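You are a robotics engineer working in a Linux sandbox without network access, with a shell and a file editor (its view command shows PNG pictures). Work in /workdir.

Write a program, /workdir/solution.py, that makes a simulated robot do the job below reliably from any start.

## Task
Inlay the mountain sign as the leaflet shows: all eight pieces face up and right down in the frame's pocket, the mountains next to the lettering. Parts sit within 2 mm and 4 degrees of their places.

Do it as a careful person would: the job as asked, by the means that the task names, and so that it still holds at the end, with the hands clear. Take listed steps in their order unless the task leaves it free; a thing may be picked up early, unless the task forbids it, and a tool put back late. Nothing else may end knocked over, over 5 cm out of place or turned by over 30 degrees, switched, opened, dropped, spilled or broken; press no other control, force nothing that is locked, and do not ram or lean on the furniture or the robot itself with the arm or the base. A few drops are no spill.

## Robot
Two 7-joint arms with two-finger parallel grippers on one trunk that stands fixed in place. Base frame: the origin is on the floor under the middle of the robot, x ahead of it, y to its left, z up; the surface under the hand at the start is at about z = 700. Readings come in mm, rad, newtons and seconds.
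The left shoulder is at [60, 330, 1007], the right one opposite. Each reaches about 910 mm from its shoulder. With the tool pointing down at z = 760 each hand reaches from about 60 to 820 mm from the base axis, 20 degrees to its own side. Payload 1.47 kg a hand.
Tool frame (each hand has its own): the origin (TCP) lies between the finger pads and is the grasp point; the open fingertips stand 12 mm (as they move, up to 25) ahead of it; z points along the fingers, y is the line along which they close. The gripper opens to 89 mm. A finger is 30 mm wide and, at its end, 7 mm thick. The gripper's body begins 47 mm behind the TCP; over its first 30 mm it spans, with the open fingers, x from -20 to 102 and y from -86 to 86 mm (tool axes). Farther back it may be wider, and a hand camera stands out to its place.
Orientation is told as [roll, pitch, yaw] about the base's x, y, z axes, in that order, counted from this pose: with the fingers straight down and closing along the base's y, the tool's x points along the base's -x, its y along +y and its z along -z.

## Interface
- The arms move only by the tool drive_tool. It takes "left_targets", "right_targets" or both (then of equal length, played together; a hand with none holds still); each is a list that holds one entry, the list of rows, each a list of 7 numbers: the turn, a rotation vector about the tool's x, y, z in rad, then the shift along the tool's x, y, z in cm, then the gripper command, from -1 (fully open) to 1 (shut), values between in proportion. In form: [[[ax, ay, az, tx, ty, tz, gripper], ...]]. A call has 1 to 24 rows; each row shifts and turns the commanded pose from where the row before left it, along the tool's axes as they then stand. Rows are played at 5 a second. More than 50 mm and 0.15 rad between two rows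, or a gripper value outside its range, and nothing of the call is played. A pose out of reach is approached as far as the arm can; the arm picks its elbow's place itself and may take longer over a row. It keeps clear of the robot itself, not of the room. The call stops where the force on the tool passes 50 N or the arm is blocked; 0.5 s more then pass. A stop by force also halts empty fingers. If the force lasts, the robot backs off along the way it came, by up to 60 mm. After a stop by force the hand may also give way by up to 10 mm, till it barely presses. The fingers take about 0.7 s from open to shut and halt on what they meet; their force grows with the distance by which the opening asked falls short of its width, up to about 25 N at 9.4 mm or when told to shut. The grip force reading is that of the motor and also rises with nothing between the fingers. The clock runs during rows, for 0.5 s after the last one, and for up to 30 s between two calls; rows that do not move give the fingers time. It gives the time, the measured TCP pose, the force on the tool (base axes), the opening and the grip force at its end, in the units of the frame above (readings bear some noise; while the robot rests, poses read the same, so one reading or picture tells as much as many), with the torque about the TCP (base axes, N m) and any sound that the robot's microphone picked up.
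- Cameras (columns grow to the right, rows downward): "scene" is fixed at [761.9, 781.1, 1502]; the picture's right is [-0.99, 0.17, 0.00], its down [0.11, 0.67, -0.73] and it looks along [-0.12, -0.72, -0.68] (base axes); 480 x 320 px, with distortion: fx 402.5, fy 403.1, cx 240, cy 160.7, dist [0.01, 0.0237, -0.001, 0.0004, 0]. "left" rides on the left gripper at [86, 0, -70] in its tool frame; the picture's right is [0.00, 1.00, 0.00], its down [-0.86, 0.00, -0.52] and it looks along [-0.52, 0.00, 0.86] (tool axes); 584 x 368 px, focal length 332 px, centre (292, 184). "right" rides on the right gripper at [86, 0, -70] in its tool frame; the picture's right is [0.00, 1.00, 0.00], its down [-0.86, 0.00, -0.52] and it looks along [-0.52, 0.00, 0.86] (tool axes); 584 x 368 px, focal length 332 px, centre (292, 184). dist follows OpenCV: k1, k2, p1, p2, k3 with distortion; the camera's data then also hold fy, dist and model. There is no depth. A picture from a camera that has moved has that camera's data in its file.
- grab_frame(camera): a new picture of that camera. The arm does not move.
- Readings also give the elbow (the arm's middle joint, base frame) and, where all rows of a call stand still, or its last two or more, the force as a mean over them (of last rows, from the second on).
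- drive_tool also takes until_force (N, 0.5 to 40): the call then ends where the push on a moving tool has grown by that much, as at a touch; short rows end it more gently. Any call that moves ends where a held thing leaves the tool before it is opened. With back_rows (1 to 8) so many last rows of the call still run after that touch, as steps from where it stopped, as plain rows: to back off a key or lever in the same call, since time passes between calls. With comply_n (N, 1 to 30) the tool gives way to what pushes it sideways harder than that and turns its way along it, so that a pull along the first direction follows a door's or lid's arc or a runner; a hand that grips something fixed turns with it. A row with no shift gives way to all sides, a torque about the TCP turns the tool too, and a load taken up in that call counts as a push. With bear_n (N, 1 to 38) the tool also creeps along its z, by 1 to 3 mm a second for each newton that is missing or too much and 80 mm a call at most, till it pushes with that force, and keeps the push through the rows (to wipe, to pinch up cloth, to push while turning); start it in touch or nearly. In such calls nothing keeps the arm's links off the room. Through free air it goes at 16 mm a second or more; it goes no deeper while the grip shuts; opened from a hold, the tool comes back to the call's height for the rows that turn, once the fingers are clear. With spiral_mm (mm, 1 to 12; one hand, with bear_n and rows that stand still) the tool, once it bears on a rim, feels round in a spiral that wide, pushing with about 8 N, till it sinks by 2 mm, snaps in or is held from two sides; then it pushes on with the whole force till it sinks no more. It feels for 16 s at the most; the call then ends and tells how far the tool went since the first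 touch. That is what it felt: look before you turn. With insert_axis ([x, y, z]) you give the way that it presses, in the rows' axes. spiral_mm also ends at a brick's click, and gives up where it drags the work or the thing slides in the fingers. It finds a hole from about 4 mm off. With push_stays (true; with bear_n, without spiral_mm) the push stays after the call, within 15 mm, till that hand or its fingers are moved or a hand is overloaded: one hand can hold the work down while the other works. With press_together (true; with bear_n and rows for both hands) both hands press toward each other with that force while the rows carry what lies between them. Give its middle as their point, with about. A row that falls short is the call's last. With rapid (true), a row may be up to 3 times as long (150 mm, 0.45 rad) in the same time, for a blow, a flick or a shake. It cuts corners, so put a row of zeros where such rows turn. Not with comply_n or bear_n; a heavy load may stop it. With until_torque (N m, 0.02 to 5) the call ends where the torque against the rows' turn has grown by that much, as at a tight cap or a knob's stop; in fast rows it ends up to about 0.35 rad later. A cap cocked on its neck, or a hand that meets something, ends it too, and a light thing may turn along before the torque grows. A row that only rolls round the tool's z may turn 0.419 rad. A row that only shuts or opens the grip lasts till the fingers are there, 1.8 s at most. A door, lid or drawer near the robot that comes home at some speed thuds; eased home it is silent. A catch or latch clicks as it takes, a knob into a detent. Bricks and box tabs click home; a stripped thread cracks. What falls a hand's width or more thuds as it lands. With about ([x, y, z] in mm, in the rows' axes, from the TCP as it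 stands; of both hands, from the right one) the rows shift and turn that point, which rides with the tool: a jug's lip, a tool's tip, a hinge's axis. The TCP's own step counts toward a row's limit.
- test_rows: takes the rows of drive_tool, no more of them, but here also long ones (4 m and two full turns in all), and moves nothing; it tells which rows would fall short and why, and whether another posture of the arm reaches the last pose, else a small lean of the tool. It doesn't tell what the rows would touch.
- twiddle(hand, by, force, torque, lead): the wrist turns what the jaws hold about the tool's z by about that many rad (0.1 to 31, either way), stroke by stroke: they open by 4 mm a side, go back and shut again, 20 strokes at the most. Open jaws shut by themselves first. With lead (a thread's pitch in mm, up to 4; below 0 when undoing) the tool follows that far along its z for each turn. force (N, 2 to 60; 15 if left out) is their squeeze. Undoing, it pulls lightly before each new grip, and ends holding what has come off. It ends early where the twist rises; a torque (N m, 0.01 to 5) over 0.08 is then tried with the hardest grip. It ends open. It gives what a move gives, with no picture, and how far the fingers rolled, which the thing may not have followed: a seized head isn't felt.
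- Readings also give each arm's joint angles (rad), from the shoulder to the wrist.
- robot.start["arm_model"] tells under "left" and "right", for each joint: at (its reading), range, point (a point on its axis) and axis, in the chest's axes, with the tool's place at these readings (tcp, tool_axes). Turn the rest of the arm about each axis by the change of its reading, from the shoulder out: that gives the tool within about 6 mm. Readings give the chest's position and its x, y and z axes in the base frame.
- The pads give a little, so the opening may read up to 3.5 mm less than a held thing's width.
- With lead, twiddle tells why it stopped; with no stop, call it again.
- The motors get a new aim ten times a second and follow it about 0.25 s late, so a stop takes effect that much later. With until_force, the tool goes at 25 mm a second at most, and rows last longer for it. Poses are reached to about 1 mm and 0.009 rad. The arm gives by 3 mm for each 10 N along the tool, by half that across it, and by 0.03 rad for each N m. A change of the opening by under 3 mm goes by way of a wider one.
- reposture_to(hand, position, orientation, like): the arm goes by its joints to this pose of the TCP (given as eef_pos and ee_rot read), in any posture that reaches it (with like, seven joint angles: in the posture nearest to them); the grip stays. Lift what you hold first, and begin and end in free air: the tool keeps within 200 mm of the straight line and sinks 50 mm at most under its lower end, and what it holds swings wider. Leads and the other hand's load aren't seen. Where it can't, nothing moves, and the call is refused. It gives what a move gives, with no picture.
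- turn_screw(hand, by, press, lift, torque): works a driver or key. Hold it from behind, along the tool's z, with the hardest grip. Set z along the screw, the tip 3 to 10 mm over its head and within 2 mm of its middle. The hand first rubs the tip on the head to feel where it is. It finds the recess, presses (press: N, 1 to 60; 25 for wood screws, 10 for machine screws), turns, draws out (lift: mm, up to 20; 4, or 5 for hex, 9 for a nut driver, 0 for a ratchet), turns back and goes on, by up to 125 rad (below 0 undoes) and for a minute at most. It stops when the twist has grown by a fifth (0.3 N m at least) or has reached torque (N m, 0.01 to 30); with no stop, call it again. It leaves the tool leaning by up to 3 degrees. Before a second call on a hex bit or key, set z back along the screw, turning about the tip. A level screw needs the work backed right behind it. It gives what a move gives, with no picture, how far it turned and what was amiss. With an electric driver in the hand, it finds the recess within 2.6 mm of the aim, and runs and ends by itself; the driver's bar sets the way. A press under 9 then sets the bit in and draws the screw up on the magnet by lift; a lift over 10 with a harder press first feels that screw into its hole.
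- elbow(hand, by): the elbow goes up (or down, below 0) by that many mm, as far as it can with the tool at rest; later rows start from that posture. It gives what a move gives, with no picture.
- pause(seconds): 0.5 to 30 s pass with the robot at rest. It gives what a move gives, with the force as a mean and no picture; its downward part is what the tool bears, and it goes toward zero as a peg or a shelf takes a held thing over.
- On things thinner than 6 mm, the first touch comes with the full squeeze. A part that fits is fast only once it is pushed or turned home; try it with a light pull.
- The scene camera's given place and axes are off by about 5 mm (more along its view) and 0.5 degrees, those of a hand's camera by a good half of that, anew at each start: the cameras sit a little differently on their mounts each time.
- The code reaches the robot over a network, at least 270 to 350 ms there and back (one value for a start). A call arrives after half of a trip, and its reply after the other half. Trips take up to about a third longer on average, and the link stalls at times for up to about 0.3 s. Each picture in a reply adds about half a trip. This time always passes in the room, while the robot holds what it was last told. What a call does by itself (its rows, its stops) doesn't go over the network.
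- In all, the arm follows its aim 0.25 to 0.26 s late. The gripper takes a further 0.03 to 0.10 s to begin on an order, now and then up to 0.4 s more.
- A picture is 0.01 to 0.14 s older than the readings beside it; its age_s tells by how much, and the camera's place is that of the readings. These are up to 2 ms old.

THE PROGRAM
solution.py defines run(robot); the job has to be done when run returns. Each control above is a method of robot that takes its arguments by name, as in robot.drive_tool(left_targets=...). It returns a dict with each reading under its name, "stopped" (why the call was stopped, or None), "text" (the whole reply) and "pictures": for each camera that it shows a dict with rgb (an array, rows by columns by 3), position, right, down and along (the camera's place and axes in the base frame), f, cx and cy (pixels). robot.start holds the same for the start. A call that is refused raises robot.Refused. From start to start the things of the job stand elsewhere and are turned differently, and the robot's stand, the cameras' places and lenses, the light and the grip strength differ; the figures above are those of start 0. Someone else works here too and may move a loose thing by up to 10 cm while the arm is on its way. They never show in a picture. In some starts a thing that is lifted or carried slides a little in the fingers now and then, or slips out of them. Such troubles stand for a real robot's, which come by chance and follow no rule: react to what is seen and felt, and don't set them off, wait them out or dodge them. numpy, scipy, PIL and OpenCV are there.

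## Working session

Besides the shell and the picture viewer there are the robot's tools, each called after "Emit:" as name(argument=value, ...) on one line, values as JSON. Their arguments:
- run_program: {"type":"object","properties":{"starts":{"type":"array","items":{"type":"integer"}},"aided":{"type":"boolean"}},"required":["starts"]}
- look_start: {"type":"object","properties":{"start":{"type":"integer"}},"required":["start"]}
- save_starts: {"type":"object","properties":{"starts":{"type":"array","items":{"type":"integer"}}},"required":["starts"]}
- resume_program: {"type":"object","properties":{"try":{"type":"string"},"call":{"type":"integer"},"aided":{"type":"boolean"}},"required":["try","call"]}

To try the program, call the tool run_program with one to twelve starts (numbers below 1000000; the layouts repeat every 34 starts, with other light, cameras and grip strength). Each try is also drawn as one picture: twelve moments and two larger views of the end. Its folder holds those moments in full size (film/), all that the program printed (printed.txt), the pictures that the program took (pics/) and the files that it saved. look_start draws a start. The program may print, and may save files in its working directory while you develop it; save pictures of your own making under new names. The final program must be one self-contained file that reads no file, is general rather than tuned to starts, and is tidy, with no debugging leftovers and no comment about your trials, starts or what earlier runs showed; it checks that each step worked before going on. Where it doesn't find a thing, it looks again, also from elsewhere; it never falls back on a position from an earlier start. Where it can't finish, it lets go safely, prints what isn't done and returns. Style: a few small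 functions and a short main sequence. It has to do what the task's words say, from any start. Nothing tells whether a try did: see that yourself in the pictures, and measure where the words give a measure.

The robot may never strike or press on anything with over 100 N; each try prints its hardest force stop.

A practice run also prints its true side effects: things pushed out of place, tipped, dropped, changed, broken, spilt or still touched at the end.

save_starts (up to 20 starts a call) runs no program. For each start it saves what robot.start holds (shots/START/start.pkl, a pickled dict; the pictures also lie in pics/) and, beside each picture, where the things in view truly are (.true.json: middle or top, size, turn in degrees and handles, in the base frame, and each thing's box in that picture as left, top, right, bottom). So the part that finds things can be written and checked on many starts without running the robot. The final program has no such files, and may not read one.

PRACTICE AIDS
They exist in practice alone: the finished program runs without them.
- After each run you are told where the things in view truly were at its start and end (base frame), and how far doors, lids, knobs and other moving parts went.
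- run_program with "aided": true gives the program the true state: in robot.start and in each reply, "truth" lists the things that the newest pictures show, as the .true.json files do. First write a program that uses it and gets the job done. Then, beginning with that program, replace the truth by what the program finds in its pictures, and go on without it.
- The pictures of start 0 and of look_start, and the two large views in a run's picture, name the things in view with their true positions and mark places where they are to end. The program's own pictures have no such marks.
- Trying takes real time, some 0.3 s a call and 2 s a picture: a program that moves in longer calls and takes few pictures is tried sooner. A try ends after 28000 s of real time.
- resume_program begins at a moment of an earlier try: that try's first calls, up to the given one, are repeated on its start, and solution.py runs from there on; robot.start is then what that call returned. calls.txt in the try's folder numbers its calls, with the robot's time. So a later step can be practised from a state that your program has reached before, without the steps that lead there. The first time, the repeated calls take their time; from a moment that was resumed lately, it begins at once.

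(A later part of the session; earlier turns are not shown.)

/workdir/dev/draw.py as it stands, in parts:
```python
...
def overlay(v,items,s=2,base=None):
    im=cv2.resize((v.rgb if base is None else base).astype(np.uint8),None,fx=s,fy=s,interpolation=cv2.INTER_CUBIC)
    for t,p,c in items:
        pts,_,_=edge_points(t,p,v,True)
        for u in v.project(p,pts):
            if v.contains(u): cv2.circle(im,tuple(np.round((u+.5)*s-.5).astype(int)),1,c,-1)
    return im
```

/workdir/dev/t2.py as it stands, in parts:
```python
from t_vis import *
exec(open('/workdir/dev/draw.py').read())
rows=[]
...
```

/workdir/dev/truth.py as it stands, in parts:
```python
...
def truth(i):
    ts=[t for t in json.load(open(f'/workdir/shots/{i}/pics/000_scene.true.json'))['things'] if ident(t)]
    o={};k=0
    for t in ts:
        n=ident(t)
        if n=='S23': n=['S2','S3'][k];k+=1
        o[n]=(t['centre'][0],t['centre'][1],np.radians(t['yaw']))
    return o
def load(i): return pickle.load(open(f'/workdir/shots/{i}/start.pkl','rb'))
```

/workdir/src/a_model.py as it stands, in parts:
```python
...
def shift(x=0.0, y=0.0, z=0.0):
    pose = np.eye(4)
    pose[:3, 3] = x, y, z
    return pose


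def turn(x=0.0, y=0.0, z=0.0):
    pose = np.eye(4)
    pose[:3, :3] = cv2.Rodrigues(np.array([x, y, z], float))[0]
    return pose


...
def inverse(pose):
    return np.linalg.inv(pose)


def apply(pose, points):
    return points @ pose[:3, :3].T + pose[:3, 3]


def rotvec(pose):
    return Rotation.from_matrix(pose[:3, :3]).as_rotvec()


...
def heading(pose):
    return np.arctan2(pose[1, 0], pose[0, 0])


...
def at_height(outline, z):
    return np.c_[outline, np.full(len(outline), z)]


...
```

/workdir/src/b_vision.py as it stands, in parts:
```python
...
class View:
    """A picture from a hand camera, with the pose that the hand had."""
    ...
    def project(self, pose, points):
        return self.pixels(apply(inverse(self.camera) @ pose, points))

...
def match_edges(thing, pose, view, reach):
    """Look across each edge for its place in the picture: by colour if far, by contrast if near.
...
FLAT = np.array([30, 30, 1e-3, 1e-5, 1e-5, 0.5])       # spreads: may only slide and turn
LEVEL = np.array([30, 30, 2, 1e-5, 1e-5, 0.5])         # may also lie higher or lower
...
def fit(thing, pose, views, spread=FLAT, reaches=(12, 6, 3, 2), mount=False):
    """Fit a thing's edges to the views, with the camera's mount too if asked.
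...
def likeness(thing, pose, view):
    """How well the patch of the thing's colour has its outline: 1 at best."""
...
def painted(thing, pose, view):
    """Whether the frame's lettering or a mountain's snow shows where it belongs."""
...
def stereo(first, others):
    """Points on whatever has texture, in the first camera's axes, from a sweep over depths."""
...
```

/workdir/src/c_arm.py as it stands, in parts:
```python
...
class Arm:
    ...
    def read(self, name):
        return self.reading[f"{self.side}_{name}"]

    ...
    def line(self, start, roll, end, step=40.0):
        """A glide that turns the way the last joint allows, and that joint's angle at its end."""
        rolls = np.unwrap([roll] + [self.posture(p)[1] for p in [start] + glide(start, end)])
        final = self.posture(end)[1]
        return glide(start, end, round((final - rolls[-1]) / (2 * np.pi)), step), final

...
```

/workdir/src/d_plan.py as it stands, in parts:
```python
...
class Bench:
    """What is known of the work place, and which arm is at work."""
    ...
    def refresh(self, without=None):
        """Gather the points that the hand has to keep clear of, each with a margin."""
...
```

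```bash
cd /workdir; cat src/e_job.py dev/logpatch.py dev/main_survey.py dev/truth.py dev/draw.py; cat runs/007_start17/printed.txt
```

```text
# ---------------------------------------------------------------- the job

def travel(bench, arm, pose, load=None):
    arm.follow(route(bench, arm, arm.pose, arm.roll, pose, arm.gap, load))


def park(bench, arm):
    """Take a hand up and back to its shoulder, out of the other's way."""
    place = shift(arm.shoulder[0] + 240, arm.shoulder[1] * 1.05, HIGH + 10)
    if apart(arm.pose, place)[0] > 30:
        poses = [place @ tool(azimuth) for azimuth in np.radians(np.arange(0, 360, 10))]
        pose = min(filter(arm.reaches, poses), key=lambda p: abs(arm.posture(p)[1] - arm.roll))
        if arm.pose[2, 3] < HIGH - 10:
            travel(bench, arm, raised(arm, arm.pose, HIGH))
        travel(bench, arm, pose)


def use(bench, arm):
    if bench.active is not arm:
        park(bench, next(other for other in bench.arms if other is not arm))
        bench.active = arm


def look_at(bench, arm, target, distance, **wishes):
    """Take a picture of a point from the first viewpoint that the arm gets to."""
    for pose in itertools.islice(viewpoints(bench, arm, target, distance, **wishes), 6):
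        path = route(bench, arm, arm.pose, arm.roll, pose, arm.gap)
        if arm.can_follow([path]):
            arm.follow(path)
            return arm.look()
    raise Trouble("no viewpoint")


def nearest_arm(bench, point):
    return min(bench.arms, key=lambda arm: np.linalg.norm(point - arm.shoulder))


def find_frame(bench, views):
    """Look for the frame in these views, then from high over the rest of the table."""
    sweep = iter([(500, 150), (500, -150), (500, 400), (650, 0), (350, 0), (500, -400)])
    while True:
        found = sorted((s for view in views for s in sightings(bench.frame, [view])),
                       key=lambda s: -s[0])
        log("frame", [round(s[0], 2) for s in found])
        if found and found[0][0] > 0.65:
            bench.frame.pose = found[0][1]
            return bench.refresh()
        spot = next(sweep, None)
        if spot is None:
            raise Trouble("the frame is not in sight")
        target = np.array([*spot, TABLE])
        use(bench, nearest_arm(bench, target))
        views = [look_at(bench, bench.active, target, 480, lowest=HIGH - 40)]


def calibrate(bench, arm, views=()):
    """Find how the camera really sits on the hand, from near views of the frame."""
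    views, side = list(views), np.sign(arm.roll)
    for roll, lean, distance in ((2.5, -0.3, 270), (1.8, 0.15, 240), (0.9, -0.2, 230)):
        views.append(look_at(bench, arm, apply(bench.frame.pose, np.array([0, 0, RIM])), distance,
                             roll=side * roll, lean=lean))
    pose, support = fit(bench.frame, bench.frame.pose, views, LEVEL, (16, 8, 4, 3, 2, 2), mount=True)
    log("calibrated", arm.side, support, inverse(arm.given_mount) @ arm.mount, pose)
    if support < 0.6:
        arm.mount = arm.given_mount
        raise Trouble("the frame does not look the same from all sides")
    bench.frame.pose, arm.calibrated = pose, True


def find_pieces(bench, views):
    """Give each loose piece the best sighting that no other piece fits better."""
    loose = [piece for piece in bench.pieces if not piece.inlaid]
    taken = [piece.pose for piece in bench.pieces if piece.inlaid]
    found = [(score, piece, pose) for piece in loose for score, pose in sightings(piece, views)]
    for score, piece, pose in sorted(found, key=lambda f: -f[0]):
        if score > 0.7 and piece in loose and all(apart(pose, other)[0] > 25 for other in taken):
            log("found", piece.name, score, pose)
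            piece.pose = pose
            loose.remove(piece)
            taken.append(pose)
    bench.refresh()
    return [piece for piece in bench.pieces if not piece.inlaid and piece not in loose]


def scan(bench, arm, target):
    """Three pictures from high up and a little apart, and the points that they show in depth."""
    first = look_at(bench, arm, target, 520, lean=0.1, lowest=HIGH - 40)
    inward = unit((arm.shoulder - first.hand[:3, 3]) * [1, 1, 0])
    others = []
    for step in (45 * inward, np.cross([0, 0, 45], inward)):
        arm.move(shift(*step) @ first.hand, step=30)
        others.append(arm.look())
    return [first, *others]


def survey(bench):
    """Find the frame, the pieces and whatever else stands near them."""
    arm = nearest_arm(bench, bench.frame.pose[:3, 3])
    use(bench, arm)
    arm.grip(SHUT)
    stations = [scan(bench, arm, apply(bench.frame.pose, np.array([x, -20, 0]))) for x in (150, -150)]
    views = [view for station in stations for view in station]
    arm.white = table_white(np.concatenate([view.rgb for view in views]))
    clouds = [stereo(station[0], station[1:]) for station in stations]
    bench.frame.pose = sightings(bench.frame, views)[0][1]
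    note_obstacles(bench, stations, clouds)
    calibrate(bench, arm, views)
    find_pieces(bench, views)
    bench.ground = [thing.pose[:2, 3] for thing in [bench.frame, *bench.pieces] if thing.pose is not None]
    note_obstacles(bench, stations, clouds)


def note_obstacles(bench, stations, clouds):
    """Keep the stereo points that stand over the table and belong to neither frame nor piece."""
    points = np.concatenate([apply(s[0].camera, cloud) for s, cloud in zip(stations, clouds)])
    points = points[points[:, 2] > TABLE + 10]
    points = points[np.unique(np.round(points / 5), axis=0, return_index=True)[1]]
    things = [t for t in [bench.frame, *bench.pieces] if t.pose is not None]
    own = cKDTree(np.concatenate([apply(t.pose, t.skin) for t in things]))
    bench.scans = {0: points[own.query(points)[0] > 12]}
    bench.refresh()


import pickle as _pk
np.set_printoptions(precision=2,suppress=True,linewidth=200)
def _fmt(x):
    if isinstance(x,np.ndarray) and x.shape==(4,4):
        r=rotvec(x)
        if abs(x[2,2])>.5 and x[2,2]>0: return f"<{x[0,3]:.1f} {x[1,3]:.1f} {x[2,3]:.1f} yaw {np.degrees(heading(x)):.1f} tilt {np.degrees(x[2,0]):.1f},{np.degrees(x[2,1]):.1f}>"
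        return f"<{x[0,3]:.1f} {x[1,3]:.1f} {x[2,3]:.1f} az {np.degrees(np.arctan2(-x[1,0],-x[0,0])):.1f} z {x[0,2]:.2f},{x[1,2]:.2f}>"
    if isinstance(x,(float,np.floating)): return f"{x:.2f}"
    if isinstance(x,(list,tuple)): return '['+' '.join(map(_fmt,x))+']'
    return str(x)
_S={'n':0,'clock':0,'views':[]}
def log(*a): print(f"[{_S['n']} {_S['clock']:.0f}s]",*map(_fmt,a))
class _Proxy:
    def __init__(s,r): s._r=r; s.start=r.start; s.Refused=r.Refused
    def __getattr__(s,k):
        f=getattr(s._r,k)
        def g(**kw):
            _S['n']+=1; r=f(**kw); _S['clock']=r.get('clock',_S['clock'])
            if k=='test_rows' and 'short' in r['text']: log('  test:',r['text'][:260])
            if k=='test_rows' and _S.get('t') is None: _S['t']=1; log('  test text:',r['text'][:200])
            if r.get('stopped') and 'as much as was asked' not in r['stopped']: log('  STOP',r['stopped'][:200])
            return r
        return g
_look=Arm.look
def _look2(self):
    pic=self.robot.grab_frame(camera=self.side)["pictures"][self.side]
    _S['views'].append(dict(n=_S['n'],side=self.side,pic={k:v for k,v in pic.items() if k!='rgb'},jpg=cv2.imencode('.png',pic['rgb'])[1],given=self.given_mount,mount=self.mount,white=self.white))
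    return View(self,pic)
Arm.look=_look2
_follow=Arm.follow
def _follow2(self,poses):
    try: _follow(self,poses)
    finally:
        if len(poses)>6:
            s,r,_,_=self.posture(self.pose)
            log('  at',self.side,self.pose,f'stretch {s:.0f} roll {r:.2f}/{self.roll:.2f}',self.read('joint angles'),'elbow',self.read('elbow'))
Arm.follow=_follow2
_run=run
_Bench=Bench
class Bench(_Bench):
    def __init__(s,r): _Bench.__init__(s,r); _S['bench']=s
def run(robot):
    try: _run(_Proxy(robot))
    finally:
        b=_S.get('bench')
        _pk.dump(dict(views=_S['views'],scans=b.scans,poses=[t.pose for t in [b.frame,*b.pieces]],ground=b.ground),open('dbg.pkl','wb'))
def run(robot):
    bench = Bench(robot)
    find_frame(bench, [View(arm, robot.start["pictures"][arm.side]) for arm in bench.arms])
    survey(bench)
    import time
    for piece in bench.pieces:
        if piece.pose is None: log('MISSING',piece.name); continue
        t=time.time(); bench.refresh(without=piece)
        d=direct_plans(bench,piece)
        log(piece.name,len(d),[(p.arm.side,p.cost,p.gap,p.grasp) for p in d[:1]],time.time()-t)
        if not d:
            p=next(fetch_plans(bench,piece),None)
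            log('   fetch',p and (p.arm.side,p.cost,p.gap,p.grasp,p.goal),time.time()-t)
import json,pickle,numpy as np
def ident(t):
    n=t['name'].split()[0]; L=int(t['size'][1])
    return {('brown',73):'M1',('red',74):'M2',('brown',66):'M3',('red',66):'M4',('blue',72):'S1',('blue',75):'S4',('maple',160):'F'}.get((n,L), 'S23' if n=='blue' else None)
def truth(i):
    ts=[t for t in json.load(open(f'/workdir/shots/{i}/pics/000_scene.true.json'))['things'] if ident(t)]
    o={};k=0
    for t in ts:
        n=ident(t)
        if n=='S23': n=['S2','S3'][k];k+=1
        o[n]=(t['centre'][0],t['centre'][1],np.radians(t['yaw']))
    return o
def load(i): return pickle.load(open(f'/workdir/shots/{i}/start.pkl','rb'))
def maskim(v):
    m=v.masks;o=v.rgb*0.25
    for k,c in (('maple',(200,200,100)),('blue',(0,100,255)),('red',(255,0,0)),('brown',(0,200,0))): o[m[k]>0]=c
    return o.astype(np.uint8)
def overlay(v,items,s=2,base=None):
    im=cv2.resize((v.rgb if base is None else base).astype(np.uint8),None,fx=s,fy=s,interpolation=cv2.INTER_CUBIC)
    for t,p,c in items:
        pts,_,_=edge_points(t,p,v,True)
        for u in v.project(p,pts):
            if v.contains(u): cv2.circle(im,tuple(np.round((u+.5)*s-.5).astype(int)),1,c,-1)
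    return im
[0 0s] frame [0.96 0.40 0.00 0.00 0.00 0.00]
[2 6s]   at left <299.8 346.5 1040.0 az 30.1 z -0.00,-0.00> stretch 325 roll 2.69/2.67 [-0.03 -0.84 -0.02 2.50 -0.02 1.48 -2.67] elbow [-123.50 324.10 1239.70]
[4 8s]   test text: every row is in reach
[5 11s]   at right <308.9 -203.2 1055.5 az -0.1 z 0.10,-0.00> stretch 340 roll -2.63/-2.11 [1.36 -0.95 -0.52 2.42 -0.50 1.55 -2.11] elbow [42.10 -546.00 1215.20]
[12 21s]   at right <520.3 73.5 1054.7 az -14.9 z 0.09,-0.03> stretch 599 roll -2.12/-2.38 [1.33 0.61 -0.93 1.18 0.41 1.50 -2.38] elbow [148.00 -153.30 1230.70]
[19 35s]   at right <643.4 -105.3 889.4 az -29.9 z -0.25,0.15> stretch 613 roll -2.38/-2.60 [0.66 0.93 -0.72 1.03 0.73 1.62 -2.60] elbow [283.30 -202.30 1153.30]
[25 42s]   at right <648.2 -103.8 851.6 az -119.7 z 0.10,0.17> stretch 523 roll -0.84/-1.29 [1.10 0.87 -1.05 1.61 1.02 1.09 -1.29] elbow [207.20 -138.10 1176.50]
[26 42s] calibrated right 0.85 <-2.1 1.8 2.4 yaw -0.1 tilt 0.3,-0.0> <645.7 -112.4 701.0 yaw -133.1 tilt 0.0,-0.0>
[26 42s] found blue sky piece 4 0.93 <563.3 -8.3 700.9 yaw -145.6 tilt -0.0,-0.0>
[26 42s] found blue sky piece 3 0.90 <767.7 16.8 699.9 yaw -132.1 tilt -0.0,-0.0>
[26 42s] found blue sky piece 2 0.89 <721.3 182.7 700.4 yaw -114.2 tilt -0.0,-0.0>
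[26 42s] found red mountain piece 2 0.88 <627.9 97.3 699.7 yaw -145.6 tilt -0.0,0.0>
[26 42s] found blue sky piece 1 0.86 <464.2 -144.5 699.8 yaw -109.8 tilt -0.0,0.0>
[26 42s] found brown mountain piece 1 0.85 <550.0 -247.9 699.7 yaw -107.0 tilt -0.0,0.0>
[26 42s] found brown mountain piece 3 0.80 <472.1 -27.2 699.7 yaw -119.6 tilt -0.0,0.0>
[26 42s] brown mountain piece 1 0 [] 0.05
[26 42s]    fetch None 3.83
[26 42s] red mountain piece 2 0 [] 0.10
[26 42s]    fetch None 3.20
[26 42s] brown mountain piece 3 13 [[right 1.56 46.70 <-1.2 0.0 44.1 az 90.0 z 0.00,0.00>]] 0.21
[26 42s] MISSING red mountain piece 4
[26 42s] blue sky piece 1 0 [] 0.11
[26 42s]    fetch None 4.66
[26 42s] blue sky piece 2 0 [] 0.05
[26 42s]    fetch None 1.46
[26 42s] blue sky piece 3 0 [] 0.05
[26 42s]    fetch None 0.77
[26 42s] blue sky piece 4 0 [] 0.21
[26 42s]    fetch None 5.18
```

```bash
cd /workdir; ls runs runs/007_start17 runs/007_start17/pics; cat runs/007_start17/calls.txt | cut -c1-150; cat dev/t_vis.py
```

```text
runs:
002_start1
004_start21
005_start21
006_start0
007_start17

runs/007_start17:
calls.txt
dbg.pkl
film
film.png
pics
printed.txt
solution.py

runs/007_start17/pics:
000_left.json
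000_left.png
000_right.json
000_right.png
000_scene.json
000_scene.png
007_right.json
007_right.png
010_right.json
010_right.png
012_right.json
012_right.png
016_right.json
016_right.png
019_right.json
019_right.png
021_right.json
021_right.png
025_right.json
025_right.png
029_right.json
029_right.png
032_right.json
032_right.png
1 2.9 s drive_tool
2 5.9 s drive_tool
3 8.0 s drive_tool
4 8.3 s test_rows
5 10.9 s drive_tool
6 11.2 s grab_frame
7 13.4 s drive_tool
8 13.8 s grab_frame
9 16.2 s drive_tool
10 16.6 s grab_frame
11 17.1 s test_rows
12 20.8 s drive_tool
13 21.1 s grab_frame
14 23.3 s drive_tool
15 23.7 s grab_frame
16 26.1 s drive_tool
17 26.4 s grab_frame
18 31.8 s test_rows
19 34.6 s drive_tool
20 35.0 s grab_frame
21 35.5 s test_rows
22 37.9 s drive_tool
23 38.2 s grab_frame
24 38.8 s test_rows
25 42.4 s drive_tool
26 42.7 s grab_frame
import sys,time; sys.path.insert(0,'/workdir/dev')
from truth import *
exec(open('/workdir/src/a_model.py').read()+open('/workdir/src/b_vision.py').read())
class A: pass
def mkarm(s,c):
    a=A();p=shift(*s[c+'_eef_pos']);p[:3,:3]=Rotation.from_euler('xyz',s[c+'_ee_rot']).as_matrix()@np.diag([-1,1,-1.])
    a.given_mount=inverse(p)@camera_pose(s['pictures'][c]);a.mount=a.given_mount;a.white=table_white(s['pictures'][c]['rgb']);return a
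things={'F':Frame()}
for k in range(4): things[f'M{k+1}']=Piece(k,False)
for k in range(4): things[f'S{k+1}']=Piece(k,True)
def centre(t,pose): return apply(pose,np.r_[(t.outline.min(0)+t.outline.max(0))/2,0][None])[0]
if __name__=='__main__':
  for i in range(int(sys.argv[1]),int(sys.argv[2])):
    s=load(i);T=truth(i);V=[View(mkarm(s,c),s['pictures'][c]) for c in ('left','right')]
    o=[];t0=time.time()
    for n,t in things.items():
        f=sorted([x for v in V for x in sightings(t,[v])],key=lambda f:-f[0])
        def ok(p): return np.hypot(*(centre(t,p)[:2]-T[n][:2]))<12 and abs((heading(p)-T[n][2]+np.pi)%(2*np.pi)-np.pi)<.15
        g=[q for q,p in f if ok(p)];b=[q for q,p in f if not ok(p)]
        o.append(f"{n} {max(g+[0]):.2f}/{max(b+[0]):.2f}")
    print(i,' '.join(o),round(time.time()-t0,1))
```

View /workdir/runs/007_start17/film.png

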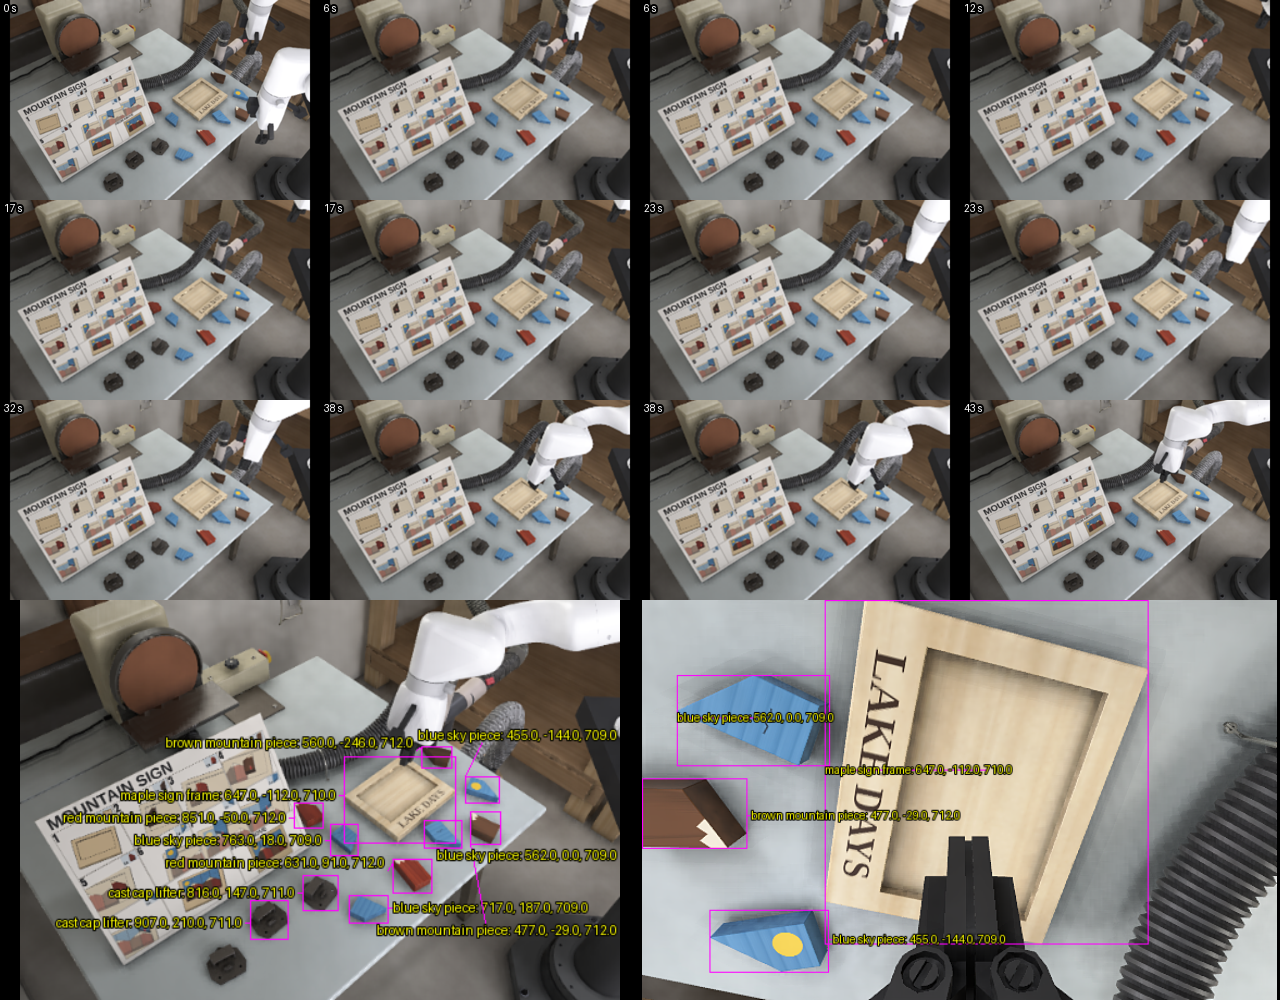

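```bash
cd /workdir; cat > dev/off.py <<'E'
import sys,time,pickle,json,glob; sys.path.insert(0,'/workdir/dev')
from truth import *
exec(''.join(open(f).read() for f in sorted(glob.glob('/workdir/src/[a-e]_*.py'))))
exec(open('/workdir/dev/draw.py').read())
np.set_printoptions(precision=2,suppress=True,linewidth=200)
def log(*a): print(*a)
class R:
    def __init__(s,i): s.start=load(i)
def dbg(run,start=None):
    d=pickle.load(open(glob.glob(f'/workdir/runs/{run}*/dbg.pkl')[0],'rb'))
    i=int(glob.glob(f'/workdir/runs/{run}*')[0].split('start')[-1])
    b=Bench(R(i%34 if i%34<24 else 0))
    V=[]
    for v in d['views']:
        a=b.arms[v['side']=='right']; a.given_mount=v['given']; a.mount=v['mount']; a.white=v['white']
    for v in d['views']:
        a=b.arms[v['side']=='right']
        V.append(View(a,dict(v['pic'],rgb=cv2.imdecode(v['jpg'],1)))); V[-1].n=v['n']
    for t,p in zip([b.frame,*b.pieces],d['poses']): t.pose=p
    b.scans=d['scans']; b.ground=d['ground']; b.refresh()
    return b,V,d
def montage(ims,cols=2):
    ims=list(ims)
    while len(ims)%cols: ims.append(np.zeros_like(ims[0]))
    return np.vstack([np.hstack(ims[k:k+cols]) for k in range(0,len(ims),cols)])
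def save(name,im): cv2.imwrite('/workdir/dev/'+name,np.ascontiguousarray(im[...,::-1]))
def topmap(b,extra=()):
    s=1.4; im=np.full((1120,1120,3),255,np.uint8)
    def px(p): return (int((400-p[1])*s),int((1100-p[0])*s))
    for g in range(-400,1200,100):
        cv2.line(im,px((g,-500)),px((g,500)),(230,230,230)); cv2.line(im,px((0,g)),px((1200,g)),(230,230,230))
        cv2.putText(im,str(g),px((g,395)),0,.4,(0,0,0)); cv2.putText(im,str(g),px((310,g)),0,.4,(0,0,0))
    P=b.points[np.argsort(b.points[:,2])]
    for p in P:
        c=cv2.applyColorMap(np.uint8([[np.clip(np.sqrt(max(0,p[2]-700)/280)*255,0,255)]]),cv2.COLORMAP_JET)[0,0][::-1]
        cv2.circle(im,px(p),1,tuple(map(int,c)),-1)
    for t in [b.frame,*b.pieces]:
        if t.pose is not None: cv2.polylines(im,[np.array([px(p) for p in apply(t.pose,at_height(t.outline,0))])],True,(0,0,0))
    for poly,c in extra: cv2.polylines(im,[np.array([px(p) for p in poly])],True,c)
    return im
E
cat > dev/t3.py <<'E'
exec(open('/workdir/dev/off.py').read())
b,V,d=dbg('007')
it=[(t,t.pose,(0,255,0)) for t in [b.frame,*b.pieces] if t.pose is not None]
save('a.png',montage([overlay(v,it,1) for v in V],3))
save('b.png',topmap(b))
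E
python3 dev/t3.py
```

```text
(no output)
```

View /workdir/dev/a.png

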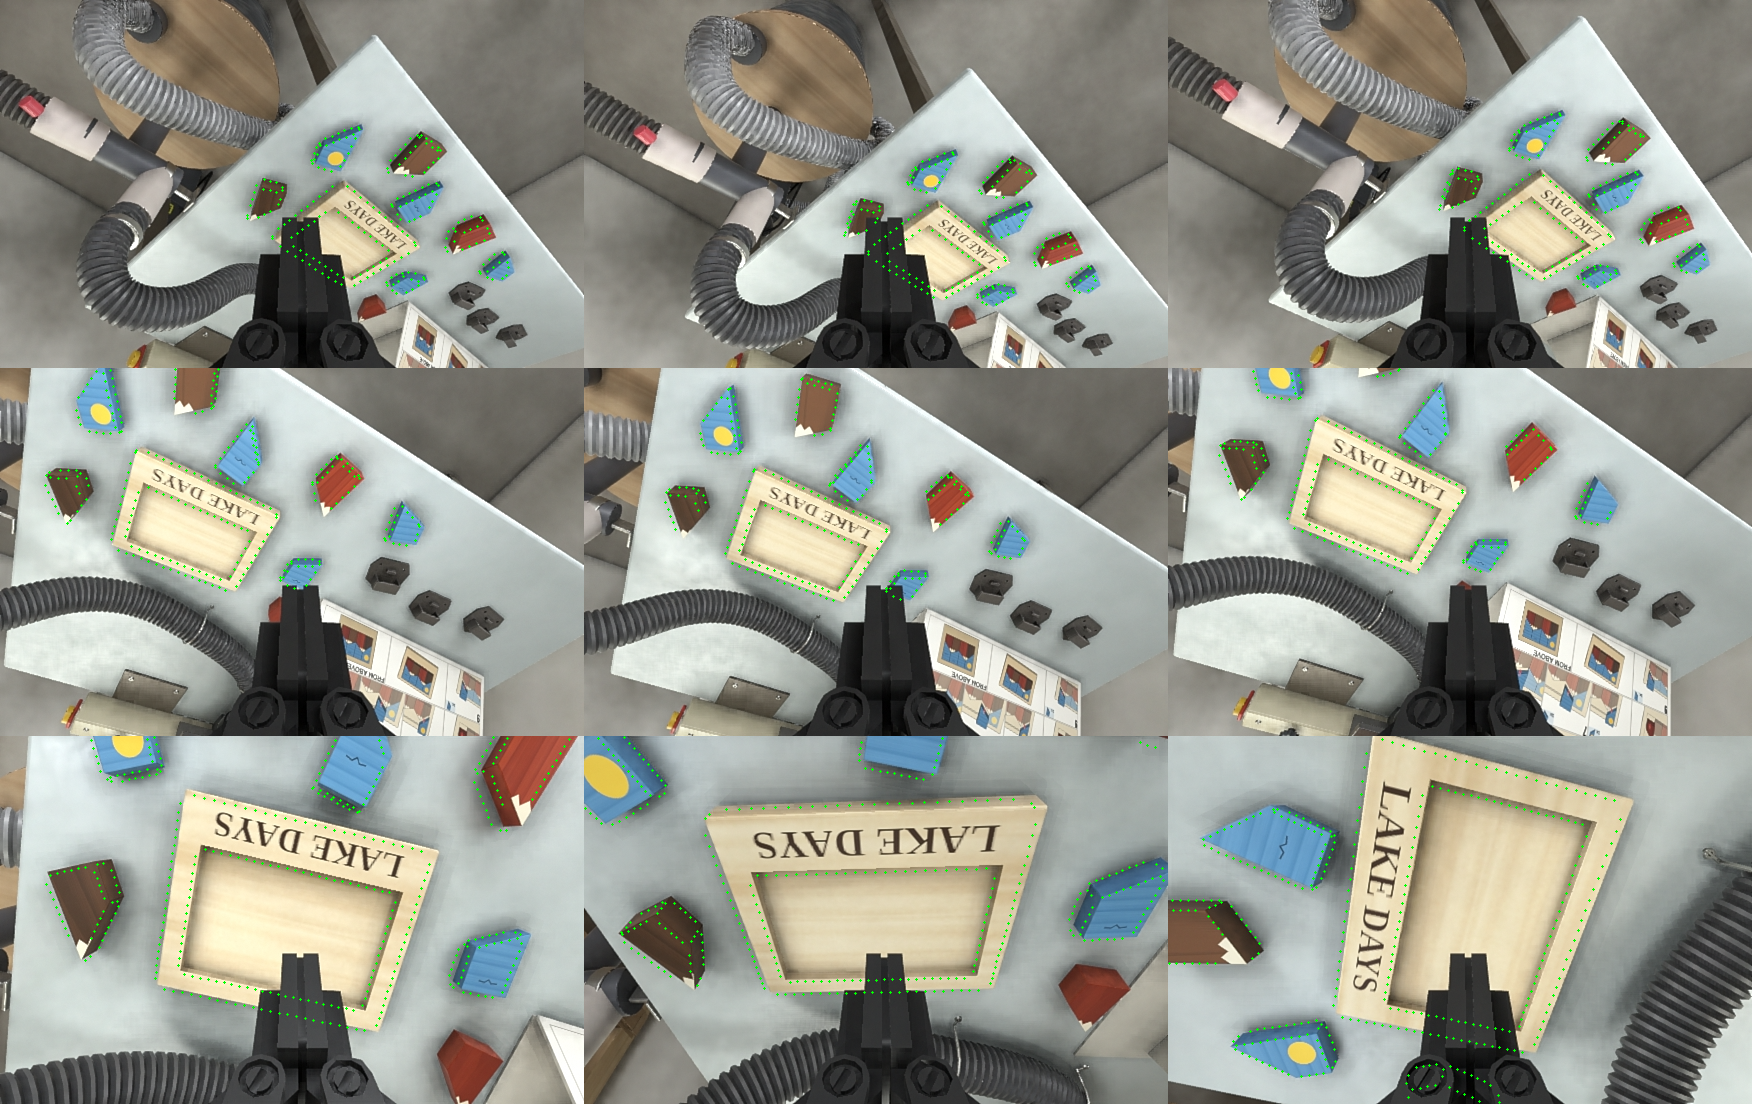

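View /workdir/dev/b.png

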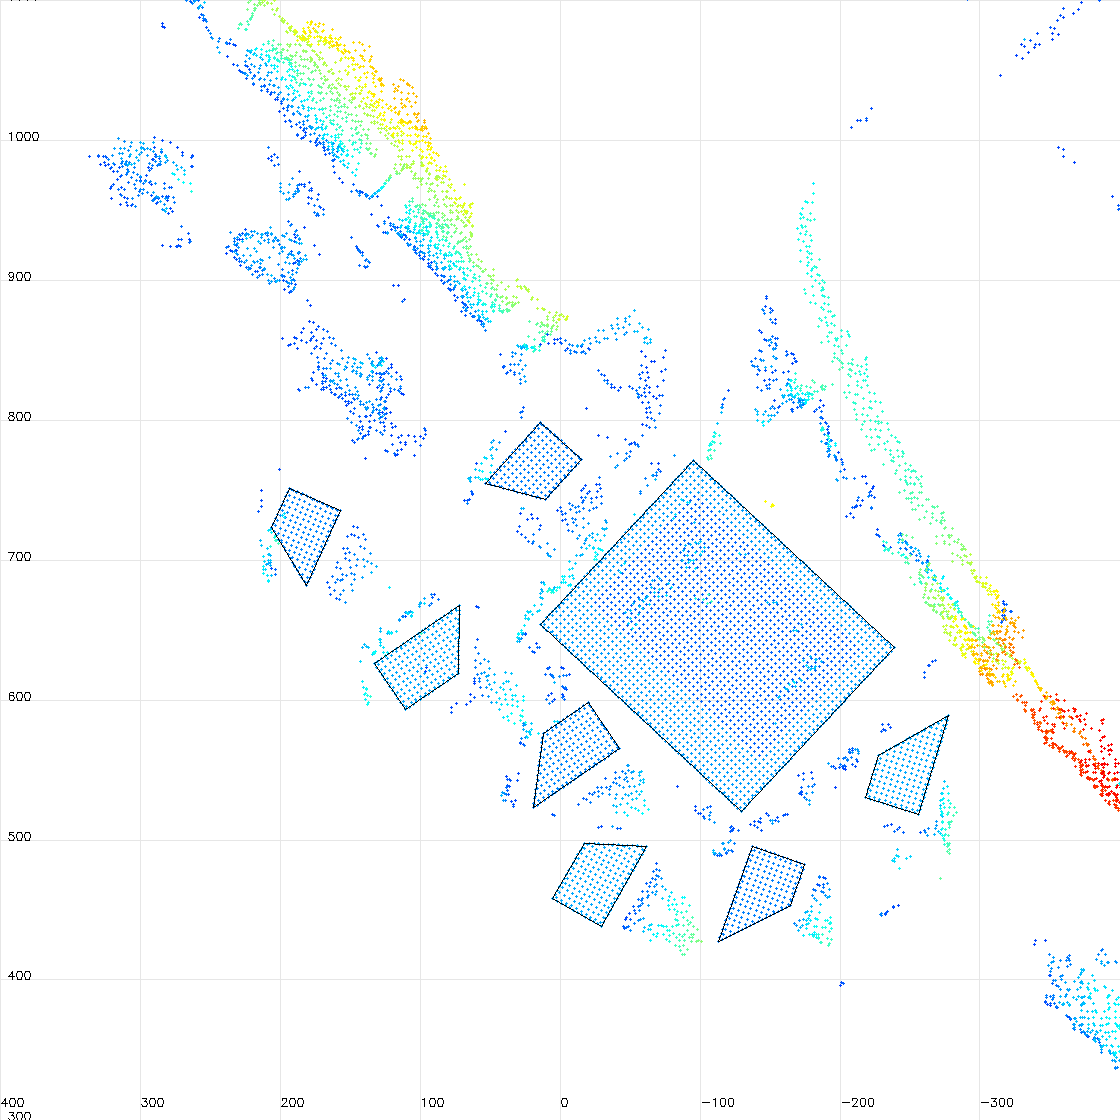

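```bash
cd /workdir; cat > dev/t3.py <<'E'
exec(open('/workdir/dev/off.py').read())
b,V,d=dbg('007')
arm=b.arms[1]
pose,s=fit(b.frame,b.frame.pose,V,LEVEL,(16,8,4,3,2,2),mount=True);print(s,pose[:3,3],heading(pose))
for v in V:
    out=[]
    for t in [b.frame]+b.pieces:
        if t.pose is None: continue
        p=pose if t is b.frame else t.pose
        pts,pix,n,N=match_edges(t,p,v,3.9)
        if len(pts)<10: continue
        r=((pix-v.project(p,pts))*n).sum(1)
        x=np.linalg.lstsq(np.c_[n,np.ones(len(n))],r,rcond=None)[0]
        out.append(f"{x[0]:.2f},{x[1]:.2f}")
    print(v.n,d['views'][V.index(v)]['pic'].get('age_s'),v.hand[:3,3],rotvec(inverse(V[0].hand)@v.hand)*1000,' | '.join(out))
for k in (0,3):
    c=apply(V[k].camera,stereo(V[k],V[k+1:k+3]))
    im=cv2.resize(V[k].rgb.astype(np.uint8),None,fx=2,fy=2)
    for p,u in zip(c,V[k].project(np.eye(4),c)):
        col=cv2.applyColorMap(np.uint8([[np.clip((p[2]-680)/120*255,0,255)]]),cv2.COLORMAP_JET)[0,0][::-1]
        cv2.circle(im,tuple(np.round(u*2).astype(int)),1,tuple(map(int,col)),-1)
    if k==0: im0=im
save('a.png',np.vstack([im0,im]))
E
python3 dev/t3.py
```

```text
0.8462264150943396 [ 645.69 -112.37  701.06] -2.3221964011711895
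6 0.043 [ 309.16 -203.32 1055.43] [ 0. -0. -0.] 0.10,0.13 | 0.98,0.39 | 0.64,0.54 | 0.55,-0.74 | 0.13,0.08 | 0.24,0.29 | 0.02,0.09 | 0.19,0.12
8 0.048 [ 269.15 -223.23 1055.71] [-0.04  0.22  0.18] -0.02,0.08 | 0.41,0.50 | 0.62,0.56 | 0.43,-0.71 | 0.06,-0.39 | 0.25,0.26 | 0.04,0.07 | 0.21,0.12
10 0.03 [ 330.17 -244.34 1055.24] [ 0.08 -0.14  0.16] 0.27,0.22 | 0.61,0.43 | 0.71,0.62 | 0.73,-0.47 | -0.17,0.03 | 0.18,0.28 | 0.09,0.10 | 0.24,0.24
13 0.033 [ 520.59   73.24 1054.68] [ 30.93   5.44 256.53] -0.09,0.19 | -0.23,-0.31 | 0.66,-0.72 | -1.01,-2.21 | -1.62,-0.32 | -0.33,0.35 | -1.15,0.47 | -0.14,0.87
15 0.035 [ 486.48   42.94 1055.23] [ 28.28   4.63 256.22] 0.06,0.19 | -0.23,-0.35 | 1.19,-0.91 | -1.23,-1.17 | -1.19,-0.26 | -0.16,0.30 | -0.61,-0.08 | 0.20,0.71
17 0.04 [ 550.98   38.89 1053.7 ] [ 30.65   6.32 254.97] -0.16,0.17 | -0.27,-0.47 | -0.24,0.17 | -1.63,-0.65 | -0.06,-0.09 | -0.91,-0.08 | -0.08,0.75
20 0.032 [ 643.34 -105.73  889.08] [-53.28 392.53 521.95] 0.11,-0.04 | -0.55,-1.14 | 1.99,-1.66 | -2.55,-1.50 | -0.28,-0.43 | 1.15,-0.77
23 0.027 [605.85 -68.95 849.42] [ 98.51 -40.91 779.57] -0.08,0.02 | -1.38,-0.22 | -4.32,-0.34 | -0.53,0.21 | -2545102172513.42,-4183524036628.42
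26 0.047 [ 646.85 -105.72  851.  ] [-105.66  182.03 2089.94] 0.01,0.02 | -3.05,2.92 | -1.50,2.53 | -1.22,0.02
```

View /workdir/dev/a.png

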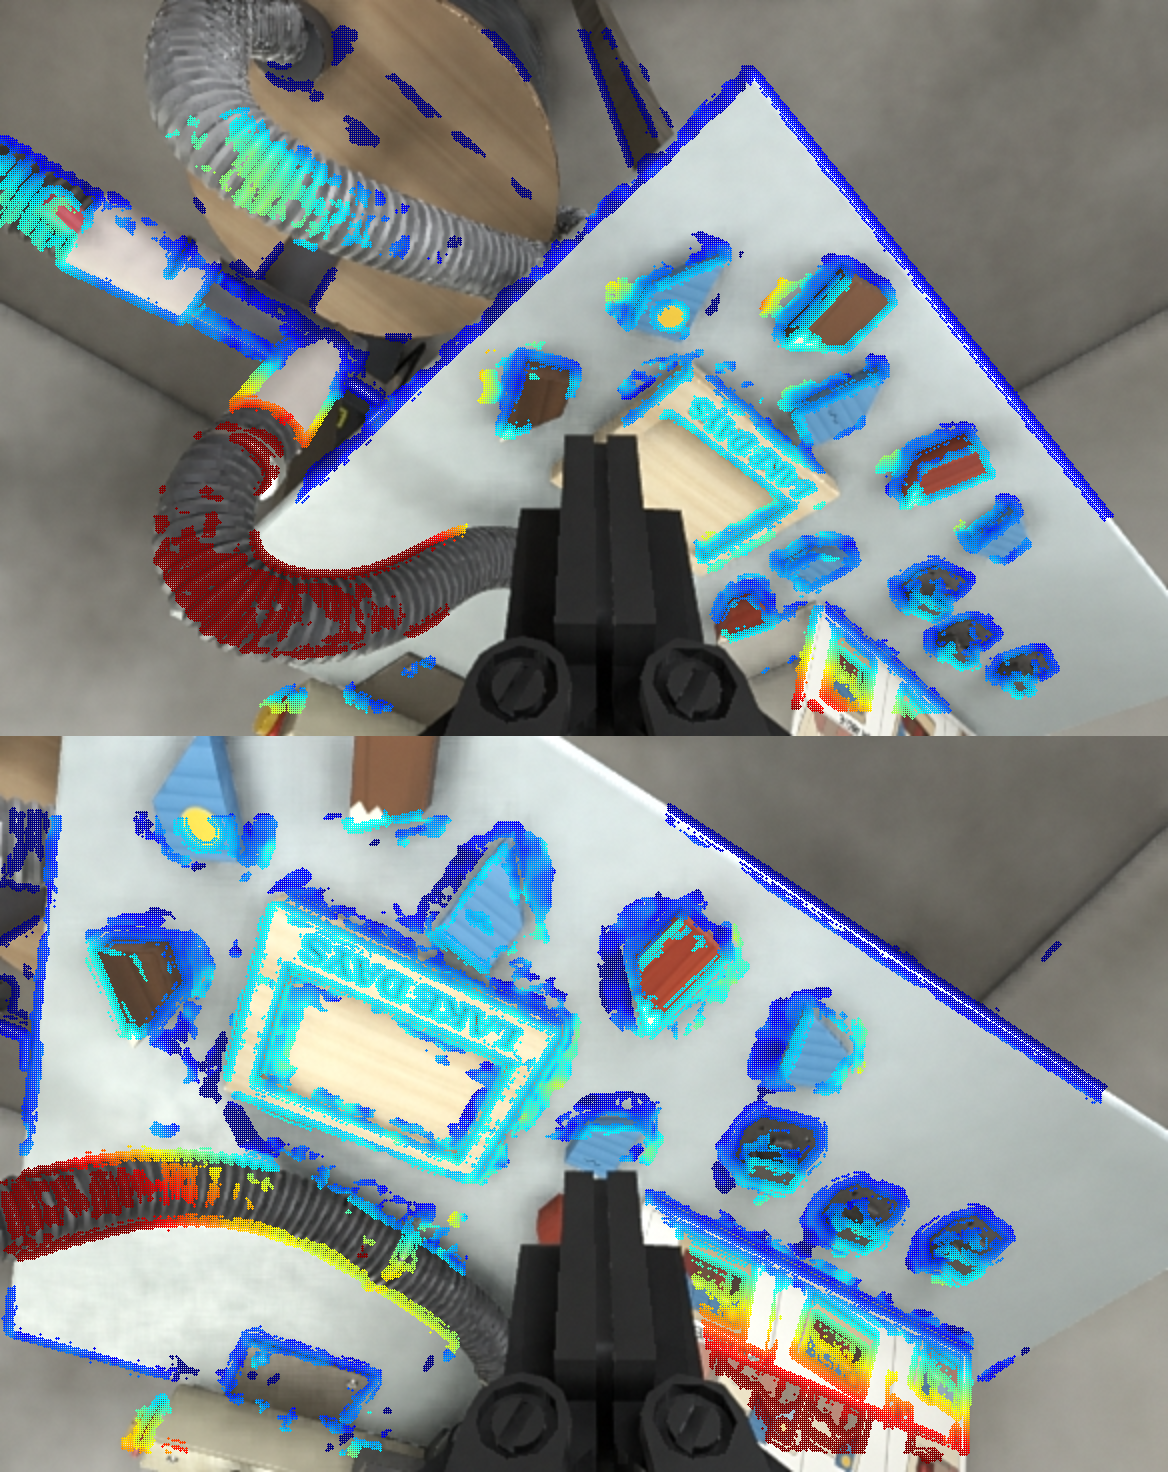

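```bash
cd /workdir; for i in 0 1 5 9 17; do python3 -c "
import json
for c in ('left','right'):
    d=json.load(open('shots/$i/pics/000_%s.json'%c)); print($i,{k:v for k,v in d.items() if k not in('position','right','down','along')})"; done
cat > dev/t3.py <<'E'
exec(open('/workdir/dev/off.py').read())
b,V,d=dbg('007')
arm=b.arms[1]
pose,s=fit(b.frame,b.frame.pose,V,LEVEL,(16,8,4,3,2,2),mount=True);print(s,pose[:3,3],heading(pose))
T=truth(17);names='M1 M2 M3 M4 S1 S2 S3 S4'.split()
def centre(t,pose): return apply(pose,np.r_[(t.outline.min(0)+t.outline.max(0))/2,0][None])[0]
print('F',pose[:3,3],T['F'])
for n,t in zip(names,b.pieces):
    if t.pose is None:
        t.pose=shift(*T[n][:2],700)@turn(z=T[n][2])@shift(*-(t.outline.min(0)+t.outline.max(0))/2)
    S=[v for v in V if likeness(t,t.pose,v)>.6]
    print(n,np.array(T[n][:2]),np.degrees(T[n][2]).round(1),centre(t,t.pose),np.degrees(heading(t.pose)).round(1),np.array([likeness(t,t.pose,v) for v in V]))
    p,s=fit(t,t.pose,S,LEVEL);print('    all',centre(t,p),np.degrees(heading(p)).round(1),round(s,2))
    t.pose=p
    for v in S:
        q,s=fit(t,p,[v],FLAT,(6,3,2));print('       ',v.n,centre(t,q)-centre(t,p),np.degrees(heading(q)-heading(p)).round(1),round(s,2),painted(t,q,v))
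it=[(t,t.pose,(0,255,0)) for t in b.pieces]+[(b.frame,pose,(0,255,0))]
save('a.png',montage([overlay(v,it,2) for v in V[6:8]],1))
E
python3 dev/t3.py
```

```text
0 {'f': 332.1, 'cx': 292.0, 'cy': 184.0, 'age_s': 0.041}
0 {'f': 332.1, 'cx': 292.0, 'cy': 184.0, 'age_s': 0.053}
1 {'f': 332.1, 'cx': 292.0, 'cy': 184.0, 'age_s': 0.091}
1 {'f': 332.1, 'cx': 292.0, 'cy': 184.0, 'age_s': 0.082}
5 {'f': 332.1, 'cx': 292.0, 'cy': 184.0, 'age_s': 0.095}
5 {'f': 332.1, 'cx': 292.0, 'cy': 184.0, 'age_s': 0.101}
9 {'f': 332.1, 'cx': 292.0, 'cy': 184.0, 'age_s': 0.041}
9 {'f': 332.1, 'cx': 292.0, 'cy': 184.0, 'age_s': 0.035}
17 {'f': 332.1, 'cx': 292.0, 'cy': 184.0, 'age_s': 0.021}
17 {'f': 332.1, 'cx': 292.0, 'cy': 184.0, 'age_s': 0.03}
0.8462264150943396 [ 645.69 -112.37  701.06] -2.3221964011711895
F [ 645.69 -112.37  701.06] (647.0, -112.0, np.float64(-2.321287905152458))
M1 [ 560. -246.] -108.0 [ 559.4  -248.09  699.73] -107.0 [0.81 0.66 0.79 0.85 0.85 0.84 0.89 0.88 0.  ]
    all [ 558.74 -246.87  701.4 ] -107.8 0.8
        6 [ 0.12  0.32 -0.  ] 0.2 0.89 True
        8 [ 0.12  0.51 -0.  ] 0.3 0.67 True
        10 [ 0.36  0.51 -0.  ] 0.4 0.79 True
        13 [ 0.31  0.33 -0.  ] -0.1 0.75 True
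        15 [ 0.81  0.11 -0.  ] 2.0 0.84 True
        17 [ 0.29 -0.56 -0.  ] 0.3 0.83 True
        20 [-0.01 -0.56 -0.  ] -0.3 0.76 True
        23 [-0.3  -0.29 -0.  ] -0.0 0.64 True
M2 [631.  91.] -145.0 [630.25  91.16 699.72] -145.6 [0.76 0.76 0.76 0.83 0.82 0.84 0.65 0.   0.  ]
    all [629.7   91.41 701.39] -144.4 0.77
        6 [ 0.1   0.08 -0.  ] 0.2 0.95 True
        8 [ 0.17  0.2  -0.  ] 0.5 0.95 True
        10 [ 0.34  0.19 -0.  ] 0.7 0.91 True
        13 [-0.18 -0.29 -0.  ] -1.6 0.93 True
        15 [-0.23 -0.39 -0.  ] -1.0 0.87 True
        17 [-0.07 -0.79 -0.  ] -1.5 0.95 True
        20 [-0.15  0.42 -0.  ] 0.2 0.52 True
M3 [477. -29.] -121.0 [476.77 -28.45 699.67] -119.6 [0.83 0.83 0.82 0.56 0.83 0.   0.   0.   0.64]
    all [475.36 -29.5  701.64] -120.3 0.67
        6 [ 0.22 -0.05 -0.  ] 1.1 0.74 True
        8 [ 0.26  0.16 -0.  ] 1.0 0.79 True
        10 [ 0.49  0.23 -0.  ] 1.1 0.75 True
        15 [ 0.05 -0.04 -0.  ] -0.4 0.88 True
        26 [-1.05  0.4  -0.  ] -0.4 0.53 True
M4 [851. -50.] -146.0 [851. -50. 700.] -146.0 [0.66 0.65 0.67 0.29 0.   0.03 0.81 0.86 0.  ]
    all [851.85 -50.64 700.16] -146.3 0.66
        6 [ 1.37  0.23 -0.  ] 2.9 0.76 True
        8 [ 1.17  0.49 -0.  ] 2.1 0.67 True
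        10 [ 1.21  0.47 -0.  ] 2.6 0.71 True
        20 [-0.2   0.05  0.  ] 0.1 0.74 True
        23 [ 0.12 -0.13 -0.  ] -0.7 0.63 True
S1 [ 455. -144.] -110.0 [ 454.82 -143.97  699.84] -109.8 [0.79 0.76 0.79 0.74 0.77 0.   0.   0.36 0.72]
    all [ 453.87 -144.39  701.52] -109.8 0.88
        6 [-0.03 -0.06 -0.  ] 0.2 0.93 True
        8 [-0.26  0.09 -0.  ] 0.3 0.96 True
        10 [ 0.14  0.12 -0.  ] 0.1 0.97 True
        13 [-0.02 -0.01 -0.  ] -0.3 0.84 True
        15 [ 0.01  0.1  -0.  ] -0.3 1.0 True
        26 [ 0.01 -0.07 -0.  ] 0.2 0.75 True
S2 [717. 187.] -114.0 [716.49 187.1  700.38] -114.2 [0.8  0.79 0.81 0.87 0.87 0.88 0.   0.   0.  ]
    all [716.2  186.95 700.86] -114.1 0.94
        6 [ 0.21  0.27 -0.  ] 0.1 1.0 True
        8 [ 0.21  0.27 -0.  ] 0.1 1.0 True
        10 [ 0.19  0.06 -0.  ] -0.0 1.0 True
        13 [-0.  -0.1 -0. ] 0.1 0.85 True
        15 [ 0.05 -0.03 -0.  ] 0.2 0.85 True
        17 [-0.33  0.02 -0.  ] -0.8 1.0 True
S3 [763.  18.] -132.0 [763.39  18.9  699.87] -132.1 [0.82 0.79 0.81 0.85 0.71 0.88 0.93 0.92 0.  ]
    all [762.19  18.38 700.65] -132.2 0.83
        6 [ 0.28  0.1  -0.  ] -0.1 1.0 True
        8 [ 0.1   0.07 -0.  ] 0.1 0.95 True
        10 [ 0.29  0.13 -0.  ] 0.2 1.0 True
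        13 [ 0.38 -0.48  0.  ] 0.3 0.76 True
        15 [ 0.39 -0.12 -0.  ] 0.6 0.71 True
        17 [ 0.03 -0.54 -0.  ] 0.0 0.96 True
        20 [ 0.05  0.08 -0.  ] 0.1 0.88 True
        23 [-0.13  0.1  -0.  ] -0.1 0.59 True
S4 [562.   0.] -146.0 [560.5   -0.49 700.9 ] -145.6 [0.86 0.85 0.86 0.92 0.93 0.93 0.69 0.   0.93]
    all [560.28  -0.42 701.35] -145.8 0.8
        6 [-0.09 -0.07 -0.  ] 0.5 1.0 True
        8 [-0.19 -0.02 -0.  ] 0.3 1.0 True
        10 [ 0.1  -0.02 -0.  ] 0.3 0.92 True
        13 [ 1.83 -0.03 -0.  ] 0.3 0.82 True
        15 [ 0.16 -0.25 -0.  ] 0.3 1.0 True
        17 [ 2.29 -1.   -0.  ] -0.2 0.71 True
        20 [ 0.05  0.12 -0.  ] -0.1 0.62 True
        26 [-0.01  0.01 -0.  ] -0.1 0.86 True
```

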